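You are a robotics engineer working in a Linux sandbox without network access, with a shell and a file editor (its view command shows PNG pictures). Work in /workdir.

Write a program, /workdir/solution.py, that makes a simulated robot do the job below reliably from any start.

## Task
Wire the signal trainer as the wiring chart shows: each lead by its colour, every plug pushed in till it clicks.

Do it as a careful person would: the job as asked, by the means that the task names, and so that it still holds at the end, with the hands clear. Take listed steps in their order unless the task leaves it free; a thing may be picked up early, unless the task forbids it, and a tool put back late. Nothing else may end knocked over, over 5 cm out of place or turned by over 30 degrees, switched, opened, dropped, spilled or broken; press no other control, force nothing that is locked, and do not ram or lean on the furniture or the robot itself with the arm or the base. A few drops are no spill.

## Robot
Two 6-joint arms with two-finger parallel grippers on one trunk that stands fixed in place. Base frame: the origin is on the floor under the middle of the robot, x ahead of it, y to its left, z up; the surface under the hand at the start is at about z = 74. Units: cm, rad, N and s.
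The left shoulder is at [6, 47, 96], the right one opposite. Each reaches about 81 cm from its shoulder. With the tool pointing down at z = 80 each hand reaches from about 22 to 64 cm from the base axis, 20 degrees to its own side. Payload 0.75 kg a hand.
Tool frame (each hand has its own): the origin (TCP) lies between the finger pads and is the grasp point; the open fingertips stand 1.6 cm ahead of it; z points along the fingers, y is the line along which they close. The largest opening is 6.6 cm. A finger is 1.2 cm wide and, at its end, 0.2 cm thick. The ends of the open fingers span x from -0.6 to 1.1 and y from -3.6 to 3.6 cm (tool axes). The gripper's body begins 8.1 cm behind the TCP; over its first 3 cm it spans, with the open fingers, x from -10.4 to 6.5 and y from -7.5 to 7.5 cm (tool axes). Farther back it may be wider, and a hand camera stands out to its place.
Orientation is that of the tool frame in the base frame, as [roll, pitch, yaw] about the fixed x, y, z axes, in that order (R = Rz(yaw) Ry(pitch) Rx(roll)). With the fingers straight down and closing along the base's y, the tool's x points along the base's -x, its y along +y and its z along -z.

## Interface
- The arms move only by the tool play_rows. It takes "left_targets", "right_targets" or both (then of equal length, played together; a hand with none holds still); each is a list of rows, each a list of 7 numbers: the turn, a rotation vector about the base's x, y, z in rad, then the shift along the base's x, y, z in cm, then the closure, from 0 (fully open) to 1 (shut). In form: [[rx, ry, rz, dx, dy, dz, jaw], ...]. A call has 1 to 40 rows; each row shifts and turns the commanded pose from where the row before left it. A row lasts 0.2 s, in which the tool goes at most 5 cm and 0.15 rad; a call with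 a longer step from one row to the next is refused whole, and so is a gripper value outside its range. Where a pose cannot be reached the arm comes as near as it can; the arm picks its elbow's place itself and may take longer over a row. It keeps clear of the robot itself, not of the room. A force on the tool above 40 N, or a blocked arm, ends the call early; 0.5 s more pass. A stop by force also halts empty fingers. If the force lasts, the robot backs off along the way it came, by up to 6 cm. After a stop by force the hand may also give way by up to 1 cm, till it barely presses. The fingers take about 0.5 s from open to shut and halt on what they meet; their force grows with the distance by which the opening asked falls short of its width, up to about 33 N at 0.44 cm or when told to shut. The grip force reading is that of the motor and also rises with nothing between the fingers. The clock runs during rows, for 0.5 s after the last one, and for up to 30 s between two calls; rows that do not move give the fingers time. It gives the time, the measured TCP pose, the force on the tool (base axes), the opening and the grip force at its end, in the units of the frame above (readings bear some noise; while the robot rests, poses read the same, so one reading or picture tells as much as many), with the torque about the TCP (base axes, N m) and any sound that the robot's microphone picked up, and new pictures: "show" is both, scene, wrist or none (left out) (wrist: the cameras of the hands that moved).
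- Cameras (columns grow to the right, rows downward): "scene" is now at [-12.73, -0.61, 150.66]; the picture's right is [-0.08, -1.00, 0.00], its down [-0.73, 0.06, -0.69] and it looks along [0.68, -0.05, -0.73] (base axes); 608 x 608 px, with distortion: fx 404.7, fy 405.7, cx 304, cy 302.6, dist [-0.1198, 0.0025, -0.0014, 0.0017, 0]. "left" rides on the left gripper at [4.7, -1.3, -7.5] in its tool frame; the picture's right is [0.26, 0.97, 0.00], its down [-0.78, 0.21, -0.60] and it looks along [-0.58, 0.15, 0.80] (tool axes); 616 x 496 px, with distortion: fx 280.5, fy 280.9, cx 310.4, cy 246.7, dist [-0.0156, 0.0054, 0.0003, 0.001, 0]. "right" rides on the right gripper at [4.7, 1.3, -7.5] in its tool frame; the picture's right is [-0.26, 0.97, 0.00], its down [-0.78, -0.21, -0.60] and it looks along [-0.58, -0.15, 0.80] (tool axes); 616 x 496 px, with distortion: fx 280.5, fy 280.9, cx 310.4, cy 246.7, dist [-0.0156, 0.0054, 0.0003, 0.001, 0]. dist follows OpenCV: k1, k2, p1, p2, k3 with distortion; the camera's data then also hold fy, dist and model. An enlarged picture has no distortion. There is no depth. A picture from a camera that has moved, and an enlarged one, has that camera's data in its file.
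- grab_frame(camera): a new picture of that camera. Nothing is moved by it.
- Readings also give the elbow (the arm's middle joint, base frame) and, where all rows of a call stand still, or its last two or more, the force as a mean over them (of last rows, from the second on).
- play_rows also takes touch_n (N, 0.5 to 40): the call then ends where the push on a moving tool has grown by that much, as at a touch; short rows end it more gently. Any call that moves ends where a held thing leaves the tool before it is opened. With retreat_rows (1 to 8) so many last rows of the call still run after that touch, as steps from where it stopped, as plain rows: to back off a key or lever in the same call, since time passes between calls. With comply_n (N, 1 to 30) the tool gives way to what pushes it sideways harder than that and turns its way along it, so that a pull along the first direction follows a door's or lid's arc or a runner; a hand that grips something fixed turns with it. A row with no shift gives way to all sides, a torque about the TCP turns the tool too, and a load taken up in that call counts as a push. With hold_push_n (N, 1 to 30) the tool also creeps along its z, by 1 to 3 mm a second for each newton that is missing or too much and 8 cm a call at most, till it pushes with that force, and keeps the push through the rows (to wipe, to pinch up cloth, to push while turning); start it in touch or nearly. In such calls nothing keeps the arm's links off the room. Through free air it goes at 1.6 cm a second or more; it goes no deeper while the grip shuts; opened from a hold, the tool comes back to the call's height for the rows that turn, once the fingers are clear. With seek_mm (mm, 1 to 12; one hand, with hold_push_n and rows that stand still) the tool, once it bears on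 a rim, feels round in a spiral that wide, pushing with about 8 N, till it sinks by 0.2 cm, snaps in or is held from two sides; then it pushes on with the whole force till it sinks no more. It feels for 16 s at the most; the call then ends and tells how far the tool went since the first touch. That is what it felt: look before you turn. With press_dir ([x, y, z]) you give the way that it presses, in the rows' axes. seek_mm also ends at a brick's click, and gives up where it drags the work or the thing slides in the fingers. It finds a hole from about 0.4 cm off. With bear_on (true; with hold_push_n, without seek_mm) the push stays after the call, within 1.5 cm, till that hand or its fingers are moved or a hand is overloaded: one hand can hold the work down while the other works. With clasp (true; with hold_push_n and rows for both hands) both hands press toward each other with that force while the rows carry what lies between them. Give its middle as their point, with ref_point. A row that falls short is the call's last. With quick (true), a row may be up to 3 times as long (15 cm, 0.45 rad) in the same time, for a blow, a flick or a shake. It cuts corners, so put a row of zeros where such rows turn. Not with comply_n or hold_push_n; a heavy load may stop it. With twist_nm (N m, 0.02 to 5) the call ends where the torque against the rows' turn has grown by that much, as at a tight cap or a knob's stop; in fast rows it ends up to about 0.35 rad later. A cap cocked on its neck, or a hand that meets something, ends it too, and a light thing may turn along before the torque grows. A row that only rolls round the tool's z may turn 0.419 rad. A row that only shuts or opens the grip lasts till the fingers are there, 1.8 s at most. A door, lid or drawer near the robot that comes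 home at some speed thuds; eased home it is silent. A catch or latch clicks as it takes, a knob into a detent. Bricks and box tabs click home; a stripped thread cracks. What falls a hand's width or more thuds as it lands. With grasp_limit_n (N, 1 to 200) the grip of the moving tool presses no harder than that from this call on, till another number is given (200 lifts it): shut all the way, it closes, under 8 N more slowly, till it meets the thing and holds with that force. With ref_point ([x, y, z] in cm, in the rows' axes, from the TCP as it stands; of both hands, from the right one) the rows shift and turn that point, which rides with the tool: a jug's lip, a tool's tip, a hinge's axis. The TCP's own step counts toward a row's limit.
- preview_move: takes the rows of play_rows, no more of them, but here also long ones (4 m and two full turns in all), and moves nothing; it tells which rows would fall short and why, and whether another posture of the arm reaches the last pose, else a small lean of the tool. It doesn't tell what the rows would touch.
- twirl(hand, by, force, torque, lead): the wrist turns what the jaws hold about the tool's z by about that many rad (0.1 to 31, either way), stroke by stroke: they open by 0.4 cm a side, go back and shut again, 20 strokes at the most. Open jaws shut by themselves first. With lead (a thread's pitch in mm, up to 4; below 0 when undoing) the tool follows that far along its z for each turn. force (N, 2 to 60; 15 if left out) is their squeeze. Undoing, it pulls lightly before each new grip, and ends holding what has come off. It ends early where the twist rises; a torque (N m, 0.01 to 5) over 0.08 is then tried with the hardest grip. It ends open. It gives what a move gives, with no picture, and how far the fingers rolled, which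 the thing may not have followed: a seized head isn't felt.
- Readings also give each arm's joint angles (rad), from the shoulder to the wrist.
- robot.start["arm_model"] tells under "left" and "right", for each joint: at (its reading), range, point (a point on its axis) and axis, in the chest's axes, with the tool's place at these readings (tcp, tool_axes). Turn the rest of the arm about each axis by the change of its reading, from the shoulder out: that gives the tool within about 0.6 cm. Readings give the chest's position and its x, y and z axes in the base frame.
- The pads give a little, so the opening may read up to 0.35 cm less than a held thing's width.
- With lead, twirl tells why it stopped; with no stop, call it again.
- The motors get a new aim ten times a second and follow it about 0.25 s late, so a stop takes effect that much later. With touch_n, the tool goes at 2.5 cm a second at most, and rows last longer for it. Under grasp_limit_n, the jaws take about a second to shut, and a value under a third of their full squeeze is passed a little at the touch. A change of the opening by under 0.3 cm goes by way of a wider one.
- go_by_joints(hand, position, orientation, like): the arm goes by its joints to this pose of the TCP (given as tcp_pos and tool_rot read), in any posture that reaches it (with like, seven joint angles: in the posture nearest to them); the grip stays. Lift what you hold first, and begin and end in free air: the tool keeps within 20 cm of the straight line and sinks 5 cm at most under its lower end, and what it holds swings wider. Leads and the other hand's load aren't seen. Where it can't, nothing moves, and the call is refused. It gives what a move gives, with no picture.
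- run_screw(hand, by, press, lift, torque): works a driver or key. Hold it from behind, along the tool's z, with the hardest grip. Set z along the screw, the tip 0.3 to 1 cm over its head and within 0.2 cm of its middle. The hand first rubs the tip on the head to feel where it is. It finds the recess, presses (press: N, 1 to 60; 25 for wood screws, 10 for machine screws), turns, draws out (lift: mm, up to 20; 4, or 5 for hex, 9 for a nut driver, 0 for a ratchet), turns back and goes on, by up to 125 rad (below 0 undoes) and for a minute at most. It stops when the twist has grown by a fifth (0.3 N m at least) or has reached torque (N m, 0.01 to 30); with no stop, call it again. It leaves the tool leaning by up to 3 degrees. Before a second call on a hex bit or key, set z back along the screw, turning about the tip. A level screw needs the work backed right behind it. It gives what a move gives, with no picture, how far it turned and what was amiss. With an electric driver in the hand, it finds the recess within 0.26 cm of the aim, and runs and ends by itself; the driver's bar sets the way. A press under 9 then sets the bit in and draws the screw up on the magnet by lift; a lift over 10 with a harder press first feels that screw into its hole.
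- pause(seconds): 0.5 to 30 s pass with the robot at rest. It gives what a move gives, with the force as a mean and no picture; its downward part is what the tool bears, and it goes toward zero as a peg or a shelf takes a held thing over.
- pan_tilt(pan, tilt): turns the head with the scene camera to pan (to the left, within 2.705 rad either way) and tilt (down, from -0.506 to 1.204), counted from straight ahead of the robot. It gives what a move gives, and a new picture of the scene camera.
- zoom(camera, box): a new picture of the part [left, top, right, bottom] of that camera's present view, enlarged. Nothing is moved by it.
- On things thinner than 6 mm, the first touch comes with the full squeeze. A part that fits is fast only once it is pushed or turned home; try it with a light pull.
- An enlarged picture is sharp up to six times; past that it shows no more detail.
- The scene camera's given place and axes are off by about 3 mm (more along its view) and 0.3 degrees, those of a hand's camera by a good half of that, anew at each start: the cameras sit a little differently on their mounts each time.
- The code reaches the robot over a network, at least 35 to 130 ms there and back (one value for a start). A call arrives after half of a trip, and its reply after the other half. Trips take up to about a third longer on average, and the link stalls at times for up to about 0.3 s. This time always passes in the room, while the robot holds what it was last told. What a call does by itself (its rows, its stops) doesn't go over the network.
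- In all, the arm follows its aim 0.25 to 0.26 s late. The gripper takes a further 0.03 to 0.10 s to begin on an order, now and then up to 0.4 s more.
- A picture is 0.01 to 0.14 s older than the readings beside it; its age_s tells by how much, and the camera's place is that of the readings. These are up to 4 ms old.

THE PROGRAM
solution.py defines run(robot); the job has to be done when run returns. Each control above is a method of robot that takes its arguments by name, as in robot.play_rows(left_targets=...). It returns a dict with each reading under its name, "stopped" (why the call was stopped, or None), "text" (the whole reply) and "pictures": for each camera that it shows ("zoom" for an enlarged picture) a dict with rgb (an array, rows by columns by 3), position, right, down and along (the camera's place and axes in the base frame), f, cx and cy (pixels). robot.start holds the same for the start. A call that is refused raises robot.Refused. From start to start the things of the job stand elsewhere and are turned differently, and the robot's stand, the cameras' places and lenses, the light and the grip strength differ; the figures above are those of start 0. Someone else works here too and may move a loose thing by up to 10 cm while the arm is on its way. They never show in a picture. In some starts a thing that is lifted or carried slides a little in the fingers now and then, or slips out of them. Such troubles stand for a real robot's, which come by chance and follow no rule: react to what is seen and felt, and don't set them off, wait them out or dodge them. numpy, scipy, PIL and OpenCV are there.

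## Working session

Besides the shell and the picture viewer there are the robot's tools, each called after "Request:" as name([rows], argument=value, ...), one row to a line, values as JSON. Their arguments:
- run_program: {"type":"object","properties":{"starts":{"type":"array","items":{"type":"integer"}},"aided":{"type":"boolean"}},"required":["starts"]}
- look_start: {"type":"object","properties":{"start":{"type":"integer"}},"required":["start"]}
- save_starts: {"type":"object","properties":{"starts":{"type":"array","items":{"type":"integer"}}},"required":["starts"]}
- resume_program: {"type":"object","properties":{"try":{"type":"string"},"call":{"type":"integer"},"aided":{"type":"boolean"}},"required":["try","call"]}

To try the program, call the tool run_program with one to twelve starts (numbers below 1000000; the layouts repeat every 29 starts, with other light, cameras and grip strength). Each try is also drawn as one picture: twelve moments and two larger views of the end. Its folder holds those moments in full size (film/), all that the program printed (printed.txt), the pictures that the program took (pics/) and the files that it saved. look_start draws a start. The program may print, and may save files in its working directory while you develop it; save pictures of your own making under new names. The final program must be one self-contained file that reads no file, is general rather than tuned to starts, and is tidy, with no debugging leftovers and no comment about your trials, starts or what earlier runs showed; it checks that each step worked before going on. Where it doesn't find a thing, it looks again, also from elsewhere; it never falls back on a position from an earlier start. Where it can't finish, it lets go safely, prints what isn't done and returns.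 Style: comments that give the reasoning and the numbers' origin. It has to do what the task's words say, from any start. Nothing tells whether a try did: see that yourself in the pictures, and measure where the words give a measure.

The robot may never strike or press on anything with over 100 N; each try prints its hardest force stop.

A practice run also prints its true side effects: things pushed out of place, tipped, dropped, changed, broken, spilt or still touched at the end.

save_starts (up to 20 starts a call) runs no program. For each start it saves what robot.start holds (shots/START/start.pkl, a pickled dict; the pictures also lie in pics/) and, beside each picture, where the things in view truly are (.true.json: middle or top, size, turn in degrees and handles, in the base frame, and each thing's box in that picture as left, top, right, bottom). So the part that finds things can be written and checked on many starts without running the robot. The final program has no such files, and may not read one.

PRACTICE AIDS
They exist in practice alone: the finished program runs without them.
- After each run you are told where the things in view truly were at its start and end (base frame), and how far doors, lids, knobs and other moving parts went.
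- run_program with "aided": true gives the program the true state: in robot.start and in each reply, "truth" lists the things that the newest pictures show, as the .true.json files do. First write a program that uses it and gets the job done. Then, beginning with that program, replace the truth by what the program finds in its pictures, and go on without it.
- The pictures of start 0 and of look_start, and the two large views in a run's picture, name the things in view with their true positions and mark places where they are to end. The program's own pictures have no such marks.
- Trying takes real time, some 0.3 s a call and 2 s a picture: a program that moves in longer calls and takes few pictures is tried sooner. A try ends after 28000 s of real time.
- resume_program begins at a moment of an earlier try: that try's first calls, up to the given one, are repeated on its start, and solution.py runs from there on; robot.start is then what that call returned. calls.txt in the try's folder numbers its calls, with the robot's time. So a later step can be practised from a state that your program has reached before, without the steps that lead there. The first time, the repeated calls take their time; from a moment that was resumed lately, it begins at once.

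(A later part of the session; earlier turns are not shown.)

```bash
cd /workdir && cat src/f_arm.py && cat src/e_near.py
```

```text
# ---------------------------------------------------------------- the arms

WIDEST = 6.6
# How far waist, shoulder and elbow trail their command before they move, measured in small steps.
PLAY = np.array([0.003, 0.014, 0.006])
# Torque for each rad that the command leads waist, shoulder, elbow, forearm and wrist, in N cm,
# from how the force reading grows when the hand is held back.
STIFFNESS = (5500, 26000, 22000, 2000, 9000)
Posture = namedtuple("Posture", "angles axes pivots forearm stretch bend droop roll")


class Setback(Exception):
    """A step did not work; the job looks again and goes on from what it sees."""


class Link:
    """The robot, with its newest readings."""

    def __init__(self, robot):
        self.robot, self.state, self.heard = robot, dict(robot.start), ""

    def call(self, name, **arguments):
        try:
            reply = getattr(self.robot, name)(**arguments)
        except self.robot.Refused as refusal:
            raise Setback(f"{name} was refused: {refusal}") from refusal
        self.state.update(reply)
        self.heard += f" {reply['heard']}" if "heard" in reply else ""
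        return reply

    def look(self, camera):
        return Picture(self.call("grab_frame", camera=camera)["pictures"][camera])

    def zoom(self, camera, box):
        return Picture(self.call("zoom", camera=camera, box=box)["pictures"]["zoom"])


class Arm:
    def __init__(self, link, side):
        self.link, self.side, self.outward = link, side, 1 if side == "left" else -1
        start = link.state
        model = start["arm_model"][side]
        chest = Pose(start["chest position"], np.array(start["chest axes"]).T)
        shoulder, elbow, wrist, tcp = chest.out([*np.array(model["point"])[[1, 3, 5]], model["tcp"]])
        self.shoulder = shoulder
        self.upper, self.fore, self.hand = np.linalg.norm([elbow - shoulder, wrist - elbow, tcp - wrist], axis=1)
        self.lens = Picture(start["pictures"][side])
        self.mount = self.pose.inverse() @ self.lens.pose
        self.asked = WIDEST
        self.slack = np.zeros(3)     # how far the command leads the first three joints
        self.held = None             # the pose of the plug in the fingers, in the tool's frame

    @property
    def pose(self):
        place, angles = (self.link.state[f"{self.side}_{name}"] for name in ("tcp_pos", "tool_rot"))
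        return Pose(place, Rotation.from_euler("xyz", angles).as_matrix())

    @property
    def opening(self):
        return self.link.state[f"{self.side}_opening"]

    @property
    def force(self):
        return np.array(self.link.state[f"{self.side}_ft_force"])

    def posture(self, pose):
        """How the arm stands, elbow up, with its tool at a pose."""
        tool = pose.R[:, 2]
        span = pose.p - self.hand * tool - self.shoulder
        stretch = np.linalg.norm(span)
        ahead = unit(span * [1, 1, 0])
        across = np.array([ahead[1], -ahead[0], 0])
        rise = np.arcsin(span[2] / stretch)
        upper, fore = (rise + sign * np.arccos(np.clip((a * a + stretch ** 2 - b * b) / (2 * a * stretch), -1, 1))
                       for sign, a, b in ((1, self.upper, self.fore), (-1, self.fore, self.upper)))
        elbow = self.shoulder + self.upper * (np.cos(upper) * ahead + np.sin(upper) * UP)
        forearm, under = np.cos(fore) * ahead + np.sin(fore) * UP, np.sin(fore) * ahead - np.cos(fore) * UP
        return Posture(angles=np.array([np.arctan2(ahead[1], ahead[0]), upper, fore - upper]),
                       axes=np.array([UP, across, across]), pivots=np.array([self.shoulder, self.shoulder, elbow]),
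                       forearm=forearm, stretch=stretch, bend=np.arccos(np.clip(tool @ forearm, -1, 1)),
                       droop=tool @ under, roll=np.arctan2(forearm @ pose.R[:, 1], -forearm @ pose.R[:, 0]))

    def strain(self, pose):
        """0 for an easy pose, 1 at the limit of what the arm is asked to do.

        The limits leave room for what the hand's camera corrects: the wrist reaches 60.6 cm, bends
        by 2.2, rolls by 3.05 either way, and flips over where it is straight."""
        posture = self.posture(pose)
        return max(0, (posture.stretch - 49) / 7.5, (30 - posture.stretch) / 8, (0.5 - posture.droop) / 0.33,
                   (posture.bend - 1.8) / 0.28, (abs(posture.roll) - 2.55) / 0.33)

    def leading(self, pose, force, point):
        """Where the command has to be for the tool, held at a pose, to put a force on a point.

        The waist is far softer than the rest.  A command that simply lay ahead of the tool would
        push along the line from the shoulder instead, and jam a pin in its hole."""
        posture, wrist = self.posture(pose), pose.p - self.hand * pose.R[:, 2]
        axes = [*posture.axes, posture.forearm, unit(np.cross(posture.forearm, pose.R[:, 2]))]
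        for axis, pivot, stiffness in reversed(list(zip(axes, [*posture.pivots, wrist, wrist], STIFFNESS))):
            lead = turn(axis * (np.cross(point - pivot, force) @ axis) / stiffness)
            pose = Pose(pivot + lead @ (pose.p - pivot), lead @ pose.R)
        return pose

    def way(self, start, goal, speed):
        """Poses, a row apart, along a straight line; the hand rolls the way that its joint allows."""
        axis = np.cross(start.R[:, 2], goal.R[:, 2])
        swing = axis / max(np.linalg.norm(axis), 1e-9) * np.arctan2(np.linalg.norm(axis), start.R[:, 2] @ goal.R[:, 2])

        def at(part, twist):
            return Pose(start.p + part * (goal.p - start.p), turn(part * swing) @ start.R @ turn(part * twist * UP))

        rolls = np.unwrap([self.posture(at(part, 0)).roll for part in np.linspace(0, 1, 7)])
        twist = self.posture(goal).roll - rolls[-1]
        rows = max(np.linalg.norm(goal.p - start.p) / speed, np.hypot(np.linalg.norm(swing), twist) / 0.13)
        # Long ways begin and end with half steps, so that the soft joints do not swing past.
        steps = np.r_[0.5, np.ones(int(rows)), 0.5] if rows > 1 else np.ones(1)
        return [at(part, twist) for part in np.cumsum(steps) / steps.sum()]

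    def rows(self, goals, speed):
        """The rows through these poses, and the turn of the first three joints that ends them."""
        poses = [self.pose]
        for goal in goals:
            poses += self.way(poses[-1], goal, speed)
        rows = rows_through(poses)
        end = self.posture(poses[-1])
        last = end.angles - self.posture(poses[max(len(poses) - 6, 0)]).angles
        # A joint has to be led by its play before it follows, so that much is added to the way.
        extra = np.where(abs(last) > 0.001 + PLAY / 4, PLAY * np.sign(last) - self.slack, 0)
        lead = np.r_[extra @ end.axes, extra @ np.cross(end.axes, poses[-1].p - end.pivots)]
        rows[:5] += lead / min(len(rows), 5)
        return rows, last, extra

    def move(self, *goals, speed, opening=None):
        """Go through these poses; speed is in cm a row."""
        if opening is not None:
            self.asked = opening
        before = self.posture(self.pose).angles
        rows, last, extra = self.rows(goals, speed)
        for row in range(0, len(rows), 40):
            self.play(rows[row:row + 40])
        now = self.posture(self.pose).angles
        if len(rows) > 5:
            self.slack = np.where(abs(last) > 0.003, PLAY * np.sign(last), self.slack + extra)
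        else:
            went = now - before
            left_over = np.clip(self.slack + extra + last - went, -PLAY, PLAY)
            self.slack = np.where(abs(went) > 0.002, PLAY * np.sign(went), left_over)

    def play(self, rows):
        jaw = 1 - self.asked / WIDEST
        reply = self.link.call("play_rows", **{f"{self.side}_targets": [[*map(float, row), jaw] for row in rows]})
        if reply["stopped"]:
            raise Setback(f"the {self.side} hand was stopped: {reply['stopped']}")

    def lower(self, goals):
        """Go down through these poses until the fingers meet something, then take the weight off them.

        Through free air the upward force reads under 6 N and the hand trails by 0.3 cm at most."""
        for goal in goals:
            self.move(goal, speed=0.6)
            trace("  lower", goal.p - self.pose.p, self.force)
            if self.force[2] + 12 * max(self.pose.p[2] - goal.p[2], 0) > 9.5:
                self.play([[0, 0, 0, *(UP * (self.force[2] - 4) / 16)]])      # the arm gives 1 cm for 16 N
                break

    def grip(self, opening):
        self.asked = opening
        self.play(np.zeros((1, 6)))

    def view(self, points, least):
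        """An enlarged picture of the hand's camera that holds these points."""
        lens = copy.copy(self.lens)
        lens.pose = self.pose @ self.mount
        return self.link.zoom(self.side, lens.box_round(points, least * np.array([1, lens.height / lens.width])))

    def plug_view(self, plug):
        return self.view(plug.out([[x, y, 0] for x in (-3.6, 3.8) for y in (-1.3, 1.3)]), 150)

    def hides(self, picture):
        """What the fingers cover in a picture of this hand's camera."""
        return finger_mask(picture, self.pose, self.opening)


# ---------------------------------------------------------------- close views from a hand

def free_outline(picture, pose, part, others):
    """The outline of a part where it is in view and clear of the other parts."""
    points, normals = outline(picture, pose, part)
    pixels = picture.project(pose.out(points))
    covered = paint(picture.rgb.shape[:2], [polygon(picture, pose, other) for other in others])
    free = picture.shows(pixels, 4) & (profiles(covered, pixels, normals, np.array([-2, 0, 2])).max(1) == 0)
    return points[free], normals[free], pixels[free]


def fit_parts(picture, pose, spread, parts, hidden, reaches):
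    """Fit a pose to the edges of its parts, given as (points, likeness, parts that cover it).

    Edges in the likeness draw it in, over these reaches in cm; then those in the colours, which
    are sharper, settle it.  It also gives the share of the outline that lies on an edge."""
    belief, share = (pose, spread), 0.0
    for reach in (*reaches, 0, 0):
        found = []
        span = max(reach * picture.scale(pose.p), 3.0)
        for part, like, others in parts:
            points, normals, pixels = free_outline(picture, pose, part, others)
            if len(points):
                offsets, weights = likeness_edges(like, pixels, normals, span)
                if reach == 0:
                    offsets, sharp = colour_edges(picture.rgb, pixels, normals, 2.0)
                    weights = weights * sharp
                # An edge with a finger on its outer side may be that finger's own.
                beyond = profiles(hidden, pixels + normals * offsets[:, None], normals, np.array([4, 6]))
                found.append((points, normals, offsets, weights * (1 - beyond.max(1))))
        if not found:
            return pose, 0.0
        points, normals, offsets, weights = map(np.concatenate, zip(*found))
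        pose, misses = fit_pose(picture, pose, points, normals, offsets, weights, span / 3 if reach else 0.5, belief)
        share = np.sum((abs(misses) < 1.5) & (weights > 0.3)) / max(len(weights), 20)
    return pose, share


def fit_plug(picture, colour, pose, spread, hidden, reaches=(0.6, 0.3, 0.15, 0.08)):
    bench = bench_colour(picture.rgb)
    like, metal = (likeness(picture.rgb, name, bench) for name in (colour, "metal"))
    parts = [(BODY, like, (CONE, PIN)), (CONE, like, (BODY, STUB)), (PIN, metal, (BODY,))]
    return fit_parts(picture, pose, spread, parts, hidden, reaches)


def fit_rolled_plug(picture, colour, pose, spread, hidden):
    """The same for a plug that a twisted lead may have rolled onto an edge, where it looks wider."""
    fits = [fit_plug(picture, colour, pose, spread, hidden)]
    if fits[0][1] < 0.9:
        looser = [*spread[:3], 0.2, *spread[4:]]
        for roll in (-0.5, 0.5):
            fitted, share = fit_plug(picture, colour, pose.nudged([0, 0, 0, roll, 0, 0]), looser, hidden)
            fits.append((fitted, share - 0.06))
    return max(fits, key=lambda fit: fit[1])


def strand_on_plug(picture, colour, plug, tool, opening):
    """Whether another lead covers some of a held plug.  The plug's own dark edges are thinner than a strand."""
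    shape, scale, bench = picture.rgb.shape[:2], picture.scale(plug.p), bench_colour(picture.rgb)
    foreign = np.max([likeness(picture.rgb, other, bench) for other in COLOURS if other != colour], axis=0) > 0.6
    foreign &= paint(shape, [polygon(picture, tool, piece) for piece in fingers(opening, 0.15)]) == 0
    strands = cv2.morphologyEx(np.uint8(foreign), cv2.MORPH_OPEN, round_kernel(1.65 * LEAD_RADIUS * scale))
    body, pin = (paint(shape, [polygon(picture, plug, part)]) for part in (BODY, PIN))
    return np.sum(strands & (cv2.erode(body, round_kernel(0.15 * scale)) | pin)) > 0.05 * scale ** 2


def fit_disc(picture, pose, spread, hidden, reaches=(0.4, 0.2, 0.1)):
    dark = ramp(ink(grey(picture.rgb), 1.6 * picture.scale(pose.p)), 0.15, 0.55)
    return fit_parts(picture, pose, spread, [(DISC, dark, ())], hidden, reaches)


def find_discs(picture, expected, within, hidden):
    """The poses of the sockets in a hand's picture that are so near to one that is expected."""
    scale = picture.scale(expected.p)
    discs = []
    for pixels in blobs((ink(grey(picture.rgb), 1.6 * scale) > 0.35) & (hidden == 0), 0.3 * scale ** 2):
        rays = picture.rays(pixels) @ expected.R
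        if rays[:, 0].min() < 0.05:
            continue
        # On a face 1 cm from the camera the disc would be this small, which gives its distance.
        flat = rays / rays[:, :1]
        _, wide, high = flat.std(0)
        pose = Pose(picture.pose.p + expected.R @ flat.mean(0) * DISC_RADIUS / 2 / wide, expected.R)
        if 0.55 < high / wide < 1.8 and np.all(abs(expected.into(pose.p)) < within):
            discs.append(pose)
    for pose in sorted(discs, key=lambda pose: abs(expected.into(pose.p)[1])):
        pose, share = fit_disc(picture, pose, [1, 1, 1, 0.01, 0.07, 0.07], hidden, (0.2, 0.1))
        if share > 0.6:
            yield pose
```

```bash
cd /workdir && cat src/h_job.py
```

```text
# ---------------------------------------------------------------- the job

HEAD_POSES = ((0.0, 0.85), (0.0, 0.7), (0.2, 0.8), (-0.2, 0.8))      # pan and tilt
MOST_STEPS = 26      # ten plugs, each perhaps laid down once on its way, and six setbacks
# The hand's camera looks down on the pin, so it tells the tip's height only to 1.5 mm, against
# 0.3 mm sideways.  The tip is therefore set down this much too high, and feels its way down.
FEEL_FROM = (0.22, 0.4, 0.3)


class Insertion:
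    """The last millimetres, with the pin's tip in touch.  They go by the arm's readings alone."""

    def __init__(self, arm, socket):
        self.arm, self.socket, self.origin = arm, socket, arm.pose
        self.start = self.tip
        self.asked = np.r_[self.start, 0]      # the tip's place and the push that the command stands for

    @property
    def tip(self):
        return self.socket.into((self.arm.pose @ self.arm.held).out([PIN_TIP, 0, 0]))

    def ask(self, place, push):
        """Lead the command to where the tip, if held at this place, pushes so hard; 1.3 N a row."""
        poses, goal = [], np.r_[place, push]
        for *at, force in np.linspace(self.asked, goal, int(abs(push - self.asked[3]) / 1.3) + 2):
            pose = self.origin.shifted(self.socket.R @ (at - self.start))
            poses.append(self.arm.leading(pose, force * self.socket.R[:, 0], self.socket.out(at)))
        self.asked = goal
        self.arm.play(rows_through(poses))
        trace("  ask", goal, self.tip, self.arm.force, self.arm.link.heard)

    def feel(self, aim):
        """Draw the tip down the socket under a light push; whether it dropped into the hole."""
        self.ask([-0.05, 0, aim], 0.5)
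        for height in aim - np.arange(0, 0.65, 0.08):
            self.ask([-0.05, 0, height], 4)
            if self.tip[0] > 0.17:
                return True
        # The tip may hang in the hole's mouth, held by the very pull that drew it down.
        self.ask([0.35, *self.tip[1:]], 3)
        return self.tip[0] > 0.22

    def push_home(self):
        """The pin slides freely for 9 mm; then its catch takes 8 to 12 N.  A pin that lags is jammed."""
        across = self.tip[1:]
        for depth, push in ((0.6, 3), (0.9, 3), (1.2, 8), (1.25, 12), (1.3, 15), (1.3, 18)):
            self.ask([depth, *across], push)
            if "snap" in self.arm.link.heard or not depth - 0.35 < self.tip[0] < PIN_DEPTH + 0.6:
                break

    def run(self, aim):
        """Whether the plug's catch has taken."""
        link, home = self.arm.link, PIN_DEPTH - 0.35
        link.heard = ""
        try:
            if self.feel(aim):
                self.push_home()
        except Setback:      # the robot may stop the hardest push just as the catch takes; that unloads the arm
            self.asked = np.r_[self.tip, 0]
        if self.tip[0] > home and "snap" not in link.heard:
            # A click can go unheard.  A plug that has caught stands a light pull.
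            self.ask([self.tip[0], *self.asked[1:3]], -5)
        # Left loaded, the hand would spring away when it opens.
        self.ask([self.tip[0], *self.asked[1:3]], 0)
        return self.tip[0] > home and "pop" not in link.heard


class Job:
    def __init__(self, robot):
        self.link = Link(robot)
        self.arms = [Arm(self.link, side) for side in ("left", "right")]
        self.face = self.wiring = self.room = self.view = None
        self.filled = {}         # socket -> colour of the plug in it
        self.past = []           # the steps that put no plug in
        self.sighted = {}        # colour -> a plug that a hand has just found lying otherwise than planned

    # ---- looking with the head

    def park_pose(self, arm):
        """Beside its own shoulder a hand hides nothing of the leads; it keeps its wrist's roll."""
        pose = Pose([30, 42 * arm.outward, 100], np.diag([-1, 1, -1]))
        twist = np.clip(arm.posture(arm.pose).roll, -2.4, 2.4) - arm.posture(pose).roll
        return pose.nudged([0, 0, 0, 0, 0, twist])

    def park(self):
        for arm in self.arms:
            for opening in (0.5, 4.0, 2.0, None):
                try:
                    if self.room is None:
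                        arm.move(self.park_pose(arm), speed=4.0)
                    elif np.linalg.norm(arm.pose.p - self.park_pose(arm).p) > 4:
                        self.travel(arm, self.park_pose(arm), HOVER)
                    break
                except Setback as setback:
                    if opening is None:
                        raise
                    # A strand round the fingers goes slack when they close, one between them when they open.
                    print(f"While drawing back, {setback}.")
                    with contextlib.suppress(Setback):
                        sink = np.clip(arm.pose.p[2] - BENCH - 5, 0, 3)
                        arm.move(arm.pose.shifted(-sink * UP), opening=opening, speed=1.0)
                        arm.move(arm.pose.shifted(-7 * arm.pose.R[:, 2]), speed=1.0)

    def aim_head(self, pan, tilt):
        self.view = Picture(self.link.call("pan_tilt", pan=pan, tilt=tilt)["pictures"]["scene"])

    def bench_pictures(self):
        """Two enlarged pictures, which hold the bench as far as the arms reach."""
        halves = ([[x, side * y, BENCH] for x in (21, 60) for y in (-2, 52)] for side in (-1, 1))
        return [self.link.zoom("scene", self.view.box_round(np.array(half), 0)) for half in halves]

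    def study(self, pictures):
        """Find the sockets and read the chart; whether that worked."""
        row = find_row(pictures)
        if row is None:
            return False
        frame, reach = row[0], row[1] + 8
        thirds = [frame.out([[0, reach * (middle + y), z] for y in (-0.35, 0.35) for z in (-3, 3)])
                  for middle in (-2 / 3, 0, 2 / 3)]
        face = Face(frame, reach, [self.link.zoom("scene", self.view.box_round(third, 0)) for third in thirds])
        bars = chart_bars(self.view, frame)
        if len(bars) < 2:
            return False
        ends = np.vstack(list(bars.values()))
        middle, half = (ends.min(0) + ends.max(0)) / 2, 1.35 * np.ptp(ends[:, 0])
        self.wiring = read_chart(self.link.zoom("scene", self.view.box(middle - half, middle + half, 0)), face)
        self.face, self.room = face, Room(face, self.filled)
        return self.wiring is not None

    def map_bench(self, pictures, low=(16, -58), high=(60, 58), hidden=None):
        bench = BenchMap(pictures, low, high, hidden)
        # The trainer, and the plugs that are in it, are not part of the bench.
        local = self.face.frame.into(bench.points)
        beside = (local[..., 1] > self.face.places.max() + 3.2) | (local[..., 1] < self.face.places.min() - 3.2)
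        bench.known &= local[..., 0] < np.where(beside, 6, -0.4)
        for index in self.filled:
            seated = plug_before(self.face.socket(index), 0, -PIN_DEPTH)
            bench.known &= cv2.dilate(bench.cover(seated, (BODY, CONE)), bench.disc(1.0)) == 0
        return bench

    def loose_plugs(self, bench, colour, least):
        """(score, pose) of this lead's plugs on a map, leaving out the one that is in its socket."""
        seated = [self.face.socket(index).p for index in self.filled if self.filled[index] == colour]
        return [(score, plug) for score, plug in bench.plugs(colour)
                if score > least and all(np.linalg.norm(plug.p - place) > 6 for place in seated)]

    def search(self, colour, found):
        """Look with the hands for a plug that the head does not see well; found is what the head saw."""
        for arm in self.arms:
            for x, y in ((42, 28), (42, 8), (28, 8), (28, 28)):
                if max(map(first, found), default=0) < 0.55:
                    # Near the robot the camera stands on the far side, and looks back under the base plate.
                    spot = level_pose(x, y * arm.outward, LYING, 0.7 * arm.outward)
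                    self.travel(arm, raised(spot, Hold(x < 35, 0, 0, 0), 15), HOVER, opening=WIDEST)
                    picture = self.link.look(arm.side)
                    bench = self.map_bench([picture], spot.p[:2] - 16, spot.p[:2] + 16, arm.hides(picture))
                    found = found + self.loose_plugs(bench, colour, 0.35)
            self.park()
        return [plug for _, plug in sorted(found, key=first)[-1:]]

    # ---- moving

    def travel(self, arm, goal, height, opening=None):
        """Go to a pose by the first way that is clear: straight, or at least so high over the bench."""
        start = arm.pose

        def lifted(pose, level):
            return pose.shifted(UP * max(level - pose.p[2], 0))

        def drawn_in(pose, level):
            home = np.array([34, 22 * arm.outward, level])
            return Pose(home + (lifted(pose, level).p - home) * 0.6, pose.R)

        ways = []
        for level in BENCH + height + np.array([0, 3, 7]):
            ways += [[lifted(start, level), lifted(goal, level), goal],
                     [lifted(start, level), drawn_in(start, level), drawn_in(goal, level), lifted(goal, level), goal]]
        risks = []
        for way in ways:
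            way[:] = [b for a, b in zip([start, *way], way) if np.abs(a.step_to(b)).max() > 0.01]
            poses = [pose for a, b in zip([start, *way], way) for pose in arm.way(a, b, 2.0)] or [goal]
            # The ends were planned with their own margins; between them the readings may be 2 cm off.
            ends = [min(np.linalg.norm(pose.p - start.p), np.linalg.norm(pose.p - goal.p)) for pose in poses]
            risks.append(max(max(min(0.4 * end - 1, 2) - self.room.clearance(pose, opening or arm.opening, arm.held),
                                 5 * (arm.strain(pose) - 1.25)) for pose, end in zip(poses, ends)))
            if risks[-1] <= 0:
                break
        trace("  travel", arm.side, goal.p, np.array(risks))
        arm.move(*(ways[int(np.argmin(risks))] or [goal]), opening=opening, speed=3.5 if arm.held is None else 2.0)

    # ---- picking up and laying down

    def lying_plug(self, arm, colour, expected):
        """The plug near where it is expected, as the hand's camera sees it from above."""
        picture = self.link.look(arm.side)
        hidden = arm.hides(picture)
        bench = BenchMap([picture], expected.p[:2] - 10, expected.p[:2] + 10, hidden)
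        self.sighted = {}
        for _, lying in self.loose_plugs(bench, colour, 0.35):
            pose, share = fit_rolled_plug(picture, colour, lying, [1, 1, 1.5, 0.05, 0.1, 0.2], hidden)
            trace("  hover fit", pose.p, angles(pose), share)
            step = expected.step_to(lying)
            if share > 0.4 and np.linalg.norm(step[:2]) < 4.5 and abs(step[5]) < 0.6:
                return pose
            if share > 0.6:
                self.sighted.setdefault(colour, lying)
        raise Setback(f"the {colour} plug does not lie as it was seen")

    def refit(self, arm, colour, plug, spread, fit=fit_plug):
        picture = arm.plug_view(plug)
        fitted, share = fit(picture, colour, plug, spread, arm.hides(picture))
        trace("  refit", plug.step_to(fitted) * [1, 1, 1, 57, 57, 57], angles(fitted), share)
        if share < 0.28:
            raise Setback(f"the {colour} plug does not show where it should")
        return fitted

    def pick(self, step):
        """Take a plug from the bench; by how much the readings put the bench too high."""
        arm, colour, hold, exact = step.arm, step.colour, step.hold, isinstance(step, Direct)
        self.travel(arm, raised(step.plug, hold, HOVER), HOVER, opening=4.5)
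        plug = self.lying_plug(arm, colour, step.plug)
        for _ in range(2):
            arm.move(raised(plug, hold, 3.5), opening=opening_for(hold.at), speed=2.0)
            plug = self.refit(arm, colour, plug, [0.4, 0.4, 0.7, 0.04, 0.2, 0.1], fit_rolled_plug)
            arm.move(raised(plug, hold, 2.7), speed=1.0)
            # The camera's own mount leaves the plug's height up to 0.9 cm in doubt, so the bench is felt.
            arm.lower(raised(plug, hold, height) for height in np.arange(2.3, -0.6, -0.4))
            if exact:
                plug = self.refit(arm, colour, plug, [0.2, 0.2, 0.3, 0.04, 0.1, 0.05])
            miss = plug.upright().R.T @ (raised(plug, hold, 0).p - arm.pose.p)
            trace("  grasp miss", miss)
            # Stopped higher than that, a finger stands on the plug itself or on another lead.
            if miss[2] > -1.0:
                break
        held, self.sighted = arm.pose.inverse() @ plug, {}
        arm.grip(0.0)
        trace("  gripped", arm.opening)
        # The body reads 1.2 cm across its flats and 1.7 across its edges.
        if not (1.08 if exact else 0.15) < arm.opening < 1.8:
            raise Setback(f"the fingers closed to {arm.opening} cm on the {colour} plug")
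        # The pads centre the plug and turn it along themselves; on its flats they also square it up.
        pin = unit(held.R[:, 0] * [1, 0, 1])
        arm.held = Pose(held.p * [1, 0, 1], turn(np.cross(held.R[:, 0], pin)) @ held.R)
        if arm.opening < 1.3:
            arm.held = arm.held.unrolled([0, -1 if hold.over else 1, 0])
        arm.move(arm.pose.shifted(lifted_off(plug, hold).p - raised(plug, hold, 0).p), speed=2.0)
        if hold.crowded and arm.opening > 1.3:      # carried far, it would pull that lead's plug out
            raise Setback(f"another lead may be in the fingers with the {colour} plug")
        return plug.p[2] - miss[2] - LYING

    def let_go(self, arm):
        """Open just enough to free the plug, and draw the fingers back along themselves."""
        arm.held = None
        arm.grip(max(CONE_OPENING, arm.opening + 1.1) if arm.asked == 0 else arm.asked)
        arm.move(arm.pose.shifted(-4.5 * arm.pose.R[:, 2]), speed=1.5)

    def lay_down(self, arm, place, hold):
        self.travel(arm, raised(place, hold, 3.0), 7.0)
        arm.lower(raised(place, hold, height) for height in np.arange(1.3, -0.8, -0.4))
        self.let_go(arm)

    def relay(self, step):
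        self.lay_down(step.arm, step.place.shifted(UP * self.pick(step)), step.hold_there)

    def recover(self, step, planner):
        """After a setback: lay what the hand holds on the bench, and draw the fingers back."""
        arm = step.arm
        for attempt in range(3):
            try:
                if arm.held is None or arm.opening < 0.15 or attempt == 2:
                    return self.let_go(arm)
                plug = arm.pose @ arm.held
                if self.face.frame.into(plug.out([PIN_TIP, 0, 0]))[0] > -2 and plug.p[2] < TRAINER_TOP:
                    arm.move(arm.pose.shifted(-3 * self.face.frame.R[:, 0]), speed=1.0)
                if isinstance(step, Relay) or np.linalg.norm(plug.p - step.plug.p) < 9:
                    return self.lay_down(arm, planner.aside(step), step.hold)
                return self.lay_down(arm, *planner.refuge(step, plug, self.seated().get(step.colour)))
            except Setback as setback:
                print(f"While letting go, {setback}.")
                trace(f"SETBACK in recover {setback}")

    # ---- plugging in

    @staticmethod
    def covered(arm, picture):
        """What the fingers and the plug in them hide."""
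        plug = arm.pose @ arm.held
        mask = paint(picture.rgb.shape[:2], [polygon(picture, plug, part) for part in (BODY, PIN)])
        return arm.hides(picture) | cv2.dilate(mask, round_kernel(0.2 * picture.scale(plug.p)))

    def socket_in_view(self, arm, index, expected):
        """A socket's pose as the hand's camera sees it, or None.  It is known by the labels round it."""
        face = self.face
        picture = arm.view(expected.out([[x, y, z] for x in (-2, 2) for y in (-5, 5) for z in (-1, 3)]), 280)
        hidden = self.covered(arm, picture)
        for disc in find_discs(picture, expected, 4.5, hidden):
            fits = [face.align(picture, hidden, disc, guess, self.filled)
                    for guess in range(len(face.places)) if abs(guess - index) <= 1]
            (second, _), (match, frame) = sorted(fits, key=first)[-2:]
            trace("  labels", match, second)
            # The right labels match by over 0.9; a neighbour's can too, but with far more left over.
            if 1 - match < min(0.15, (1 - second) / 2):
                return frame @ face.frame.inverse() @ face.socket(index)
        return None

    def find_again(self, arm, index, socket):
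        """A disc within a third of the way to the next is the same one; otherwise the labels decide."""
        picture = arm.view(socket.out(DISC * 3), 150)
        found = next(find_discs(picture, socket, 1.5, self.covered(arm, picture)), None)
        found = found or self.socket_in_view(arm, index, socket)
        if found is None:
            raise Setback("the socket does not show where it should")
        trace("  found", socket.step_to(found) * [1, 1, 1, 57, 57, 57], "tip", self.tip(arm, found))
        return found

    def refit_socket(self, arm, index, socket):
        picture = arm.view(socket.out(DISC * 1.5), 105)
        fitted, share = fit_disc(picture, socket, [0.2, 0.2, 0.2, 0.005, 0.02, 0.02], self.covered(arm, picture))
        trace("  disc", socket.step_to(fitted)[:3], share, "tip", self.tip(arm, fitted), angles(fitted.inverse() @ arm.pose @ arm.held))
        return fitted if share > 0.4 else self.find_again(arm, index, socket)

    @staticmethod
    def tip(arm, socket):
        """The pin's tip in the socket's frame: its depth, and how far it is left of the axis and over it."""
        return socket.into((arm.pose @ arm.held).out([PIN_TIP, 0, 0]))

    def plug_in(self, step):
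        arm, expected = step.arm, self.face.socket(step.socket)

        def tool(plug):
            return plug @ arm.held.unrolled([0, -1, 0]).inverse()

        self.pick(step)
        self.measure_plug(arm, step.colour)
        held = arm.pose @ arm.held
        if strand_on_plug(arm.plug_view(held), step.colour, held, arm.pose, arm.opening):
            raise Setback(f"another lead came up on the {step.colour} plug")
        if step.track:
            arm.move(*step.track, speed=2.0)
        for lookout in LOOKOUTS:
            self.travel(arm, tool(plug_looking(expected, step.lean, arm, lookout)), HOVER)
            socket = self.socket_in_view(arm, step.socket, expected)
            if socket is not None:
                break
        else:
            raise Setback("the hand's camera does not find the socket")
        trace("  socket", expected.step_to(socket) * [1, 1, 1, 57, 57, 57])
        for aim in FEEL_FROM:
            arm.move(*(tool(plug_before(socket, step.lean, *at)) for at in ((3.2, 2.0), (2.2, 1.4))), speed=1.5)
            self.measure_plug(arm, step.colour)
            if self.room.clearance(tool(plug_before(expected, step.lean, -PIN_DEPTH)), arm.opening) < -0.6:
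                raise Setback(f"the {step.colour} plug sits badly in the fingers")
            socket = self.find_again(arm, step.socket, socket)
            # Going only forward and down keeps every joint on one side of its play.
            for gap, rise in ((1.4, 0.5), (0.8, 0.2), (0.4, 0.05)):
                arm.move(tool(plug_before(socket, step.lean, gap, aim + rise)), speed=0.25)
                socket = self.refit_socket(arm, step.socket, socket)
            arm.move(tool(plug_before(socket, step.lean, 0.15, aim)), speed=0.15)
            if Insertion(arm, socket).run(aim):
                self.filled[step.socket] = step.colour
                return self.let_go(arm)
            trace("  missed", self.tip(arm, socket))
            arm.move(arm.pose.shifted(-socket.R[:, 0] * (self.tip(arm, socket)[0] + 2)), speed=1.0)
        raise Setback(f"the {step.colour} plug does not go in")

    def measure_plug(self, arm, colour):
        """See where the plug sits in the fingers; it may have shifted on its way or against a rim."""
        roll = 0.03 if arm.opening < 1.3 else 0.25
        arm.held = arm.pose.inverse() @ self.refit(arm, colour, arm.pose @ arm.held, [0.4, 0.15, 0.3, roll, 0.12, 0.03])

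    # ---- the whole job

    def open_sockets(self):
        sockets = {colour: [k for k in pair if k not in self.filled] for colour, pair in self.wiring.items()}
        return {colour: indices for colour, indices in sockets.items() if indices}

    def seated(self):
        return {colour: self.face.socket(index).p for index, colour in self.filled.items()}

    def check_seated(self, pictures):
        """Strike off the plugs that no longer stand in their sockets."""
        for index, colour in list(self.filled.items()):
            x, y = np.meshgrid(np.arange(-3.5, 1, 0.25), np.linspace(-0.35, 0.35, 5))
            points = self.face.socket(index).out(np.stack([x, y, np.full_like(x, BODY_SIDE)], -1))
            picture = max(pictures, key=lambda picture: picture.sample(points)[1].sum())
            like = likeness(picture.sample(points)[0], colour, bench_colour(picture.rgb))
            trace("  seated", index, colour, "".join(str(int(v * 9.9)) for v in like.mean(0)))
            if like[:, 6:13].mean() < 0.3:
                print(f"The {colour} plug has come out of its socket.")
                del self.filled[index]

    def next_step(self, planner):
        """Plan from what the head sees.  The hands look too where a begun lead, or all that are left, lack a plug."""
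        sockets, seated = self.open_sockets(), self.seated()
        found = {colour: self.loose_plugs(planner.bench, colour, 0.35) for colour in sockets}
        for colour, seen in self.sighted.items():      # the hand saw it from far nearer
            found[colour] = [(1, seen)] + [hit for hit in found[colour] if np.linalg.norm(hit[1].p - seen.p) > 5]
        found = {colour: hits[:len(sockets[colour])] for colour, hits in found.items()}
        trace("PLUGS", *[f"{colour}:" + ",".join(f"{score:.2f}({pose.p[0]:.0f} {pose.p[1]:.0f} {angles(pose)[2]:.0f})" for score, pose in hits) for colour, hits in found.items()])
        plugs = {colour: [plug for score, plug in hits if score > 0.5] for colour, hits in found.items()}
        for colour in sockets:
            if colour in seated and not plugs[colour]:
                plugs[colour] = self.search(colour, found[colour])
        step = planner.next_step(plugs, sockets, seated)
        if step is None:
            plugs = {colour: self.search(colour, found[colour][len(plugs[colour]):]) for colour in sockets}
            step = planner.next_step(plugs, sockets, seated)
        if step is None:
            raise Setback("no plug is in reach")
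        return step

    def wire(self):
        self.park()
        for pan, tilt in HEAD_POSES:
            self.aim_head(pan, tilt)
            if self.study(self.bench_pictures()):
                break
        else:
            raise Setback("the sockets or the chart cannot be read")
        trace(self.wiring, self.face.frame.p)
        for steps_left in range(MOST_STEPS, -1, -1):
            pictures = self.bench_pictures()
            self.check_seated(pictures)
            if not self.open_sockets() or not steps_left:
                return
            self.room = Room(self.face, self.filled)
            planner = Planner(self.arms, self.face, self.room, self.map_bench(pictures), self.past)
            step = self.next_step(planner)
            try:
                (self.plug_in if isinstance(step, Direct) else self.relay)(step)
            except Setback as setback:
                print(f"Setback: {setback}.")
                trace(f"SETBACK {setback}")
                self.recover(step, planner)
            if not isinstance(step, Direct) or step.socket not in self.filled:
                self.past.append(step)
            self.room = Room(self.face, self.filled)
            self.park()


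def run(robot):
    job = Job(robot)
    try:
        job.wire()
    except Setback as setback:
        print(f"Giving up: {setback}.")
        with contextlib.suppress(Setback):
            job.park()
    if job.wiring is None:
        print("Not done: no lead is wired.")
    elif job.open_sockets():
        print(f"Not done: these leads still have a plug out: {', '.join(job.open_sockets())}.")
    else:
        print("All leads are wired.")
```

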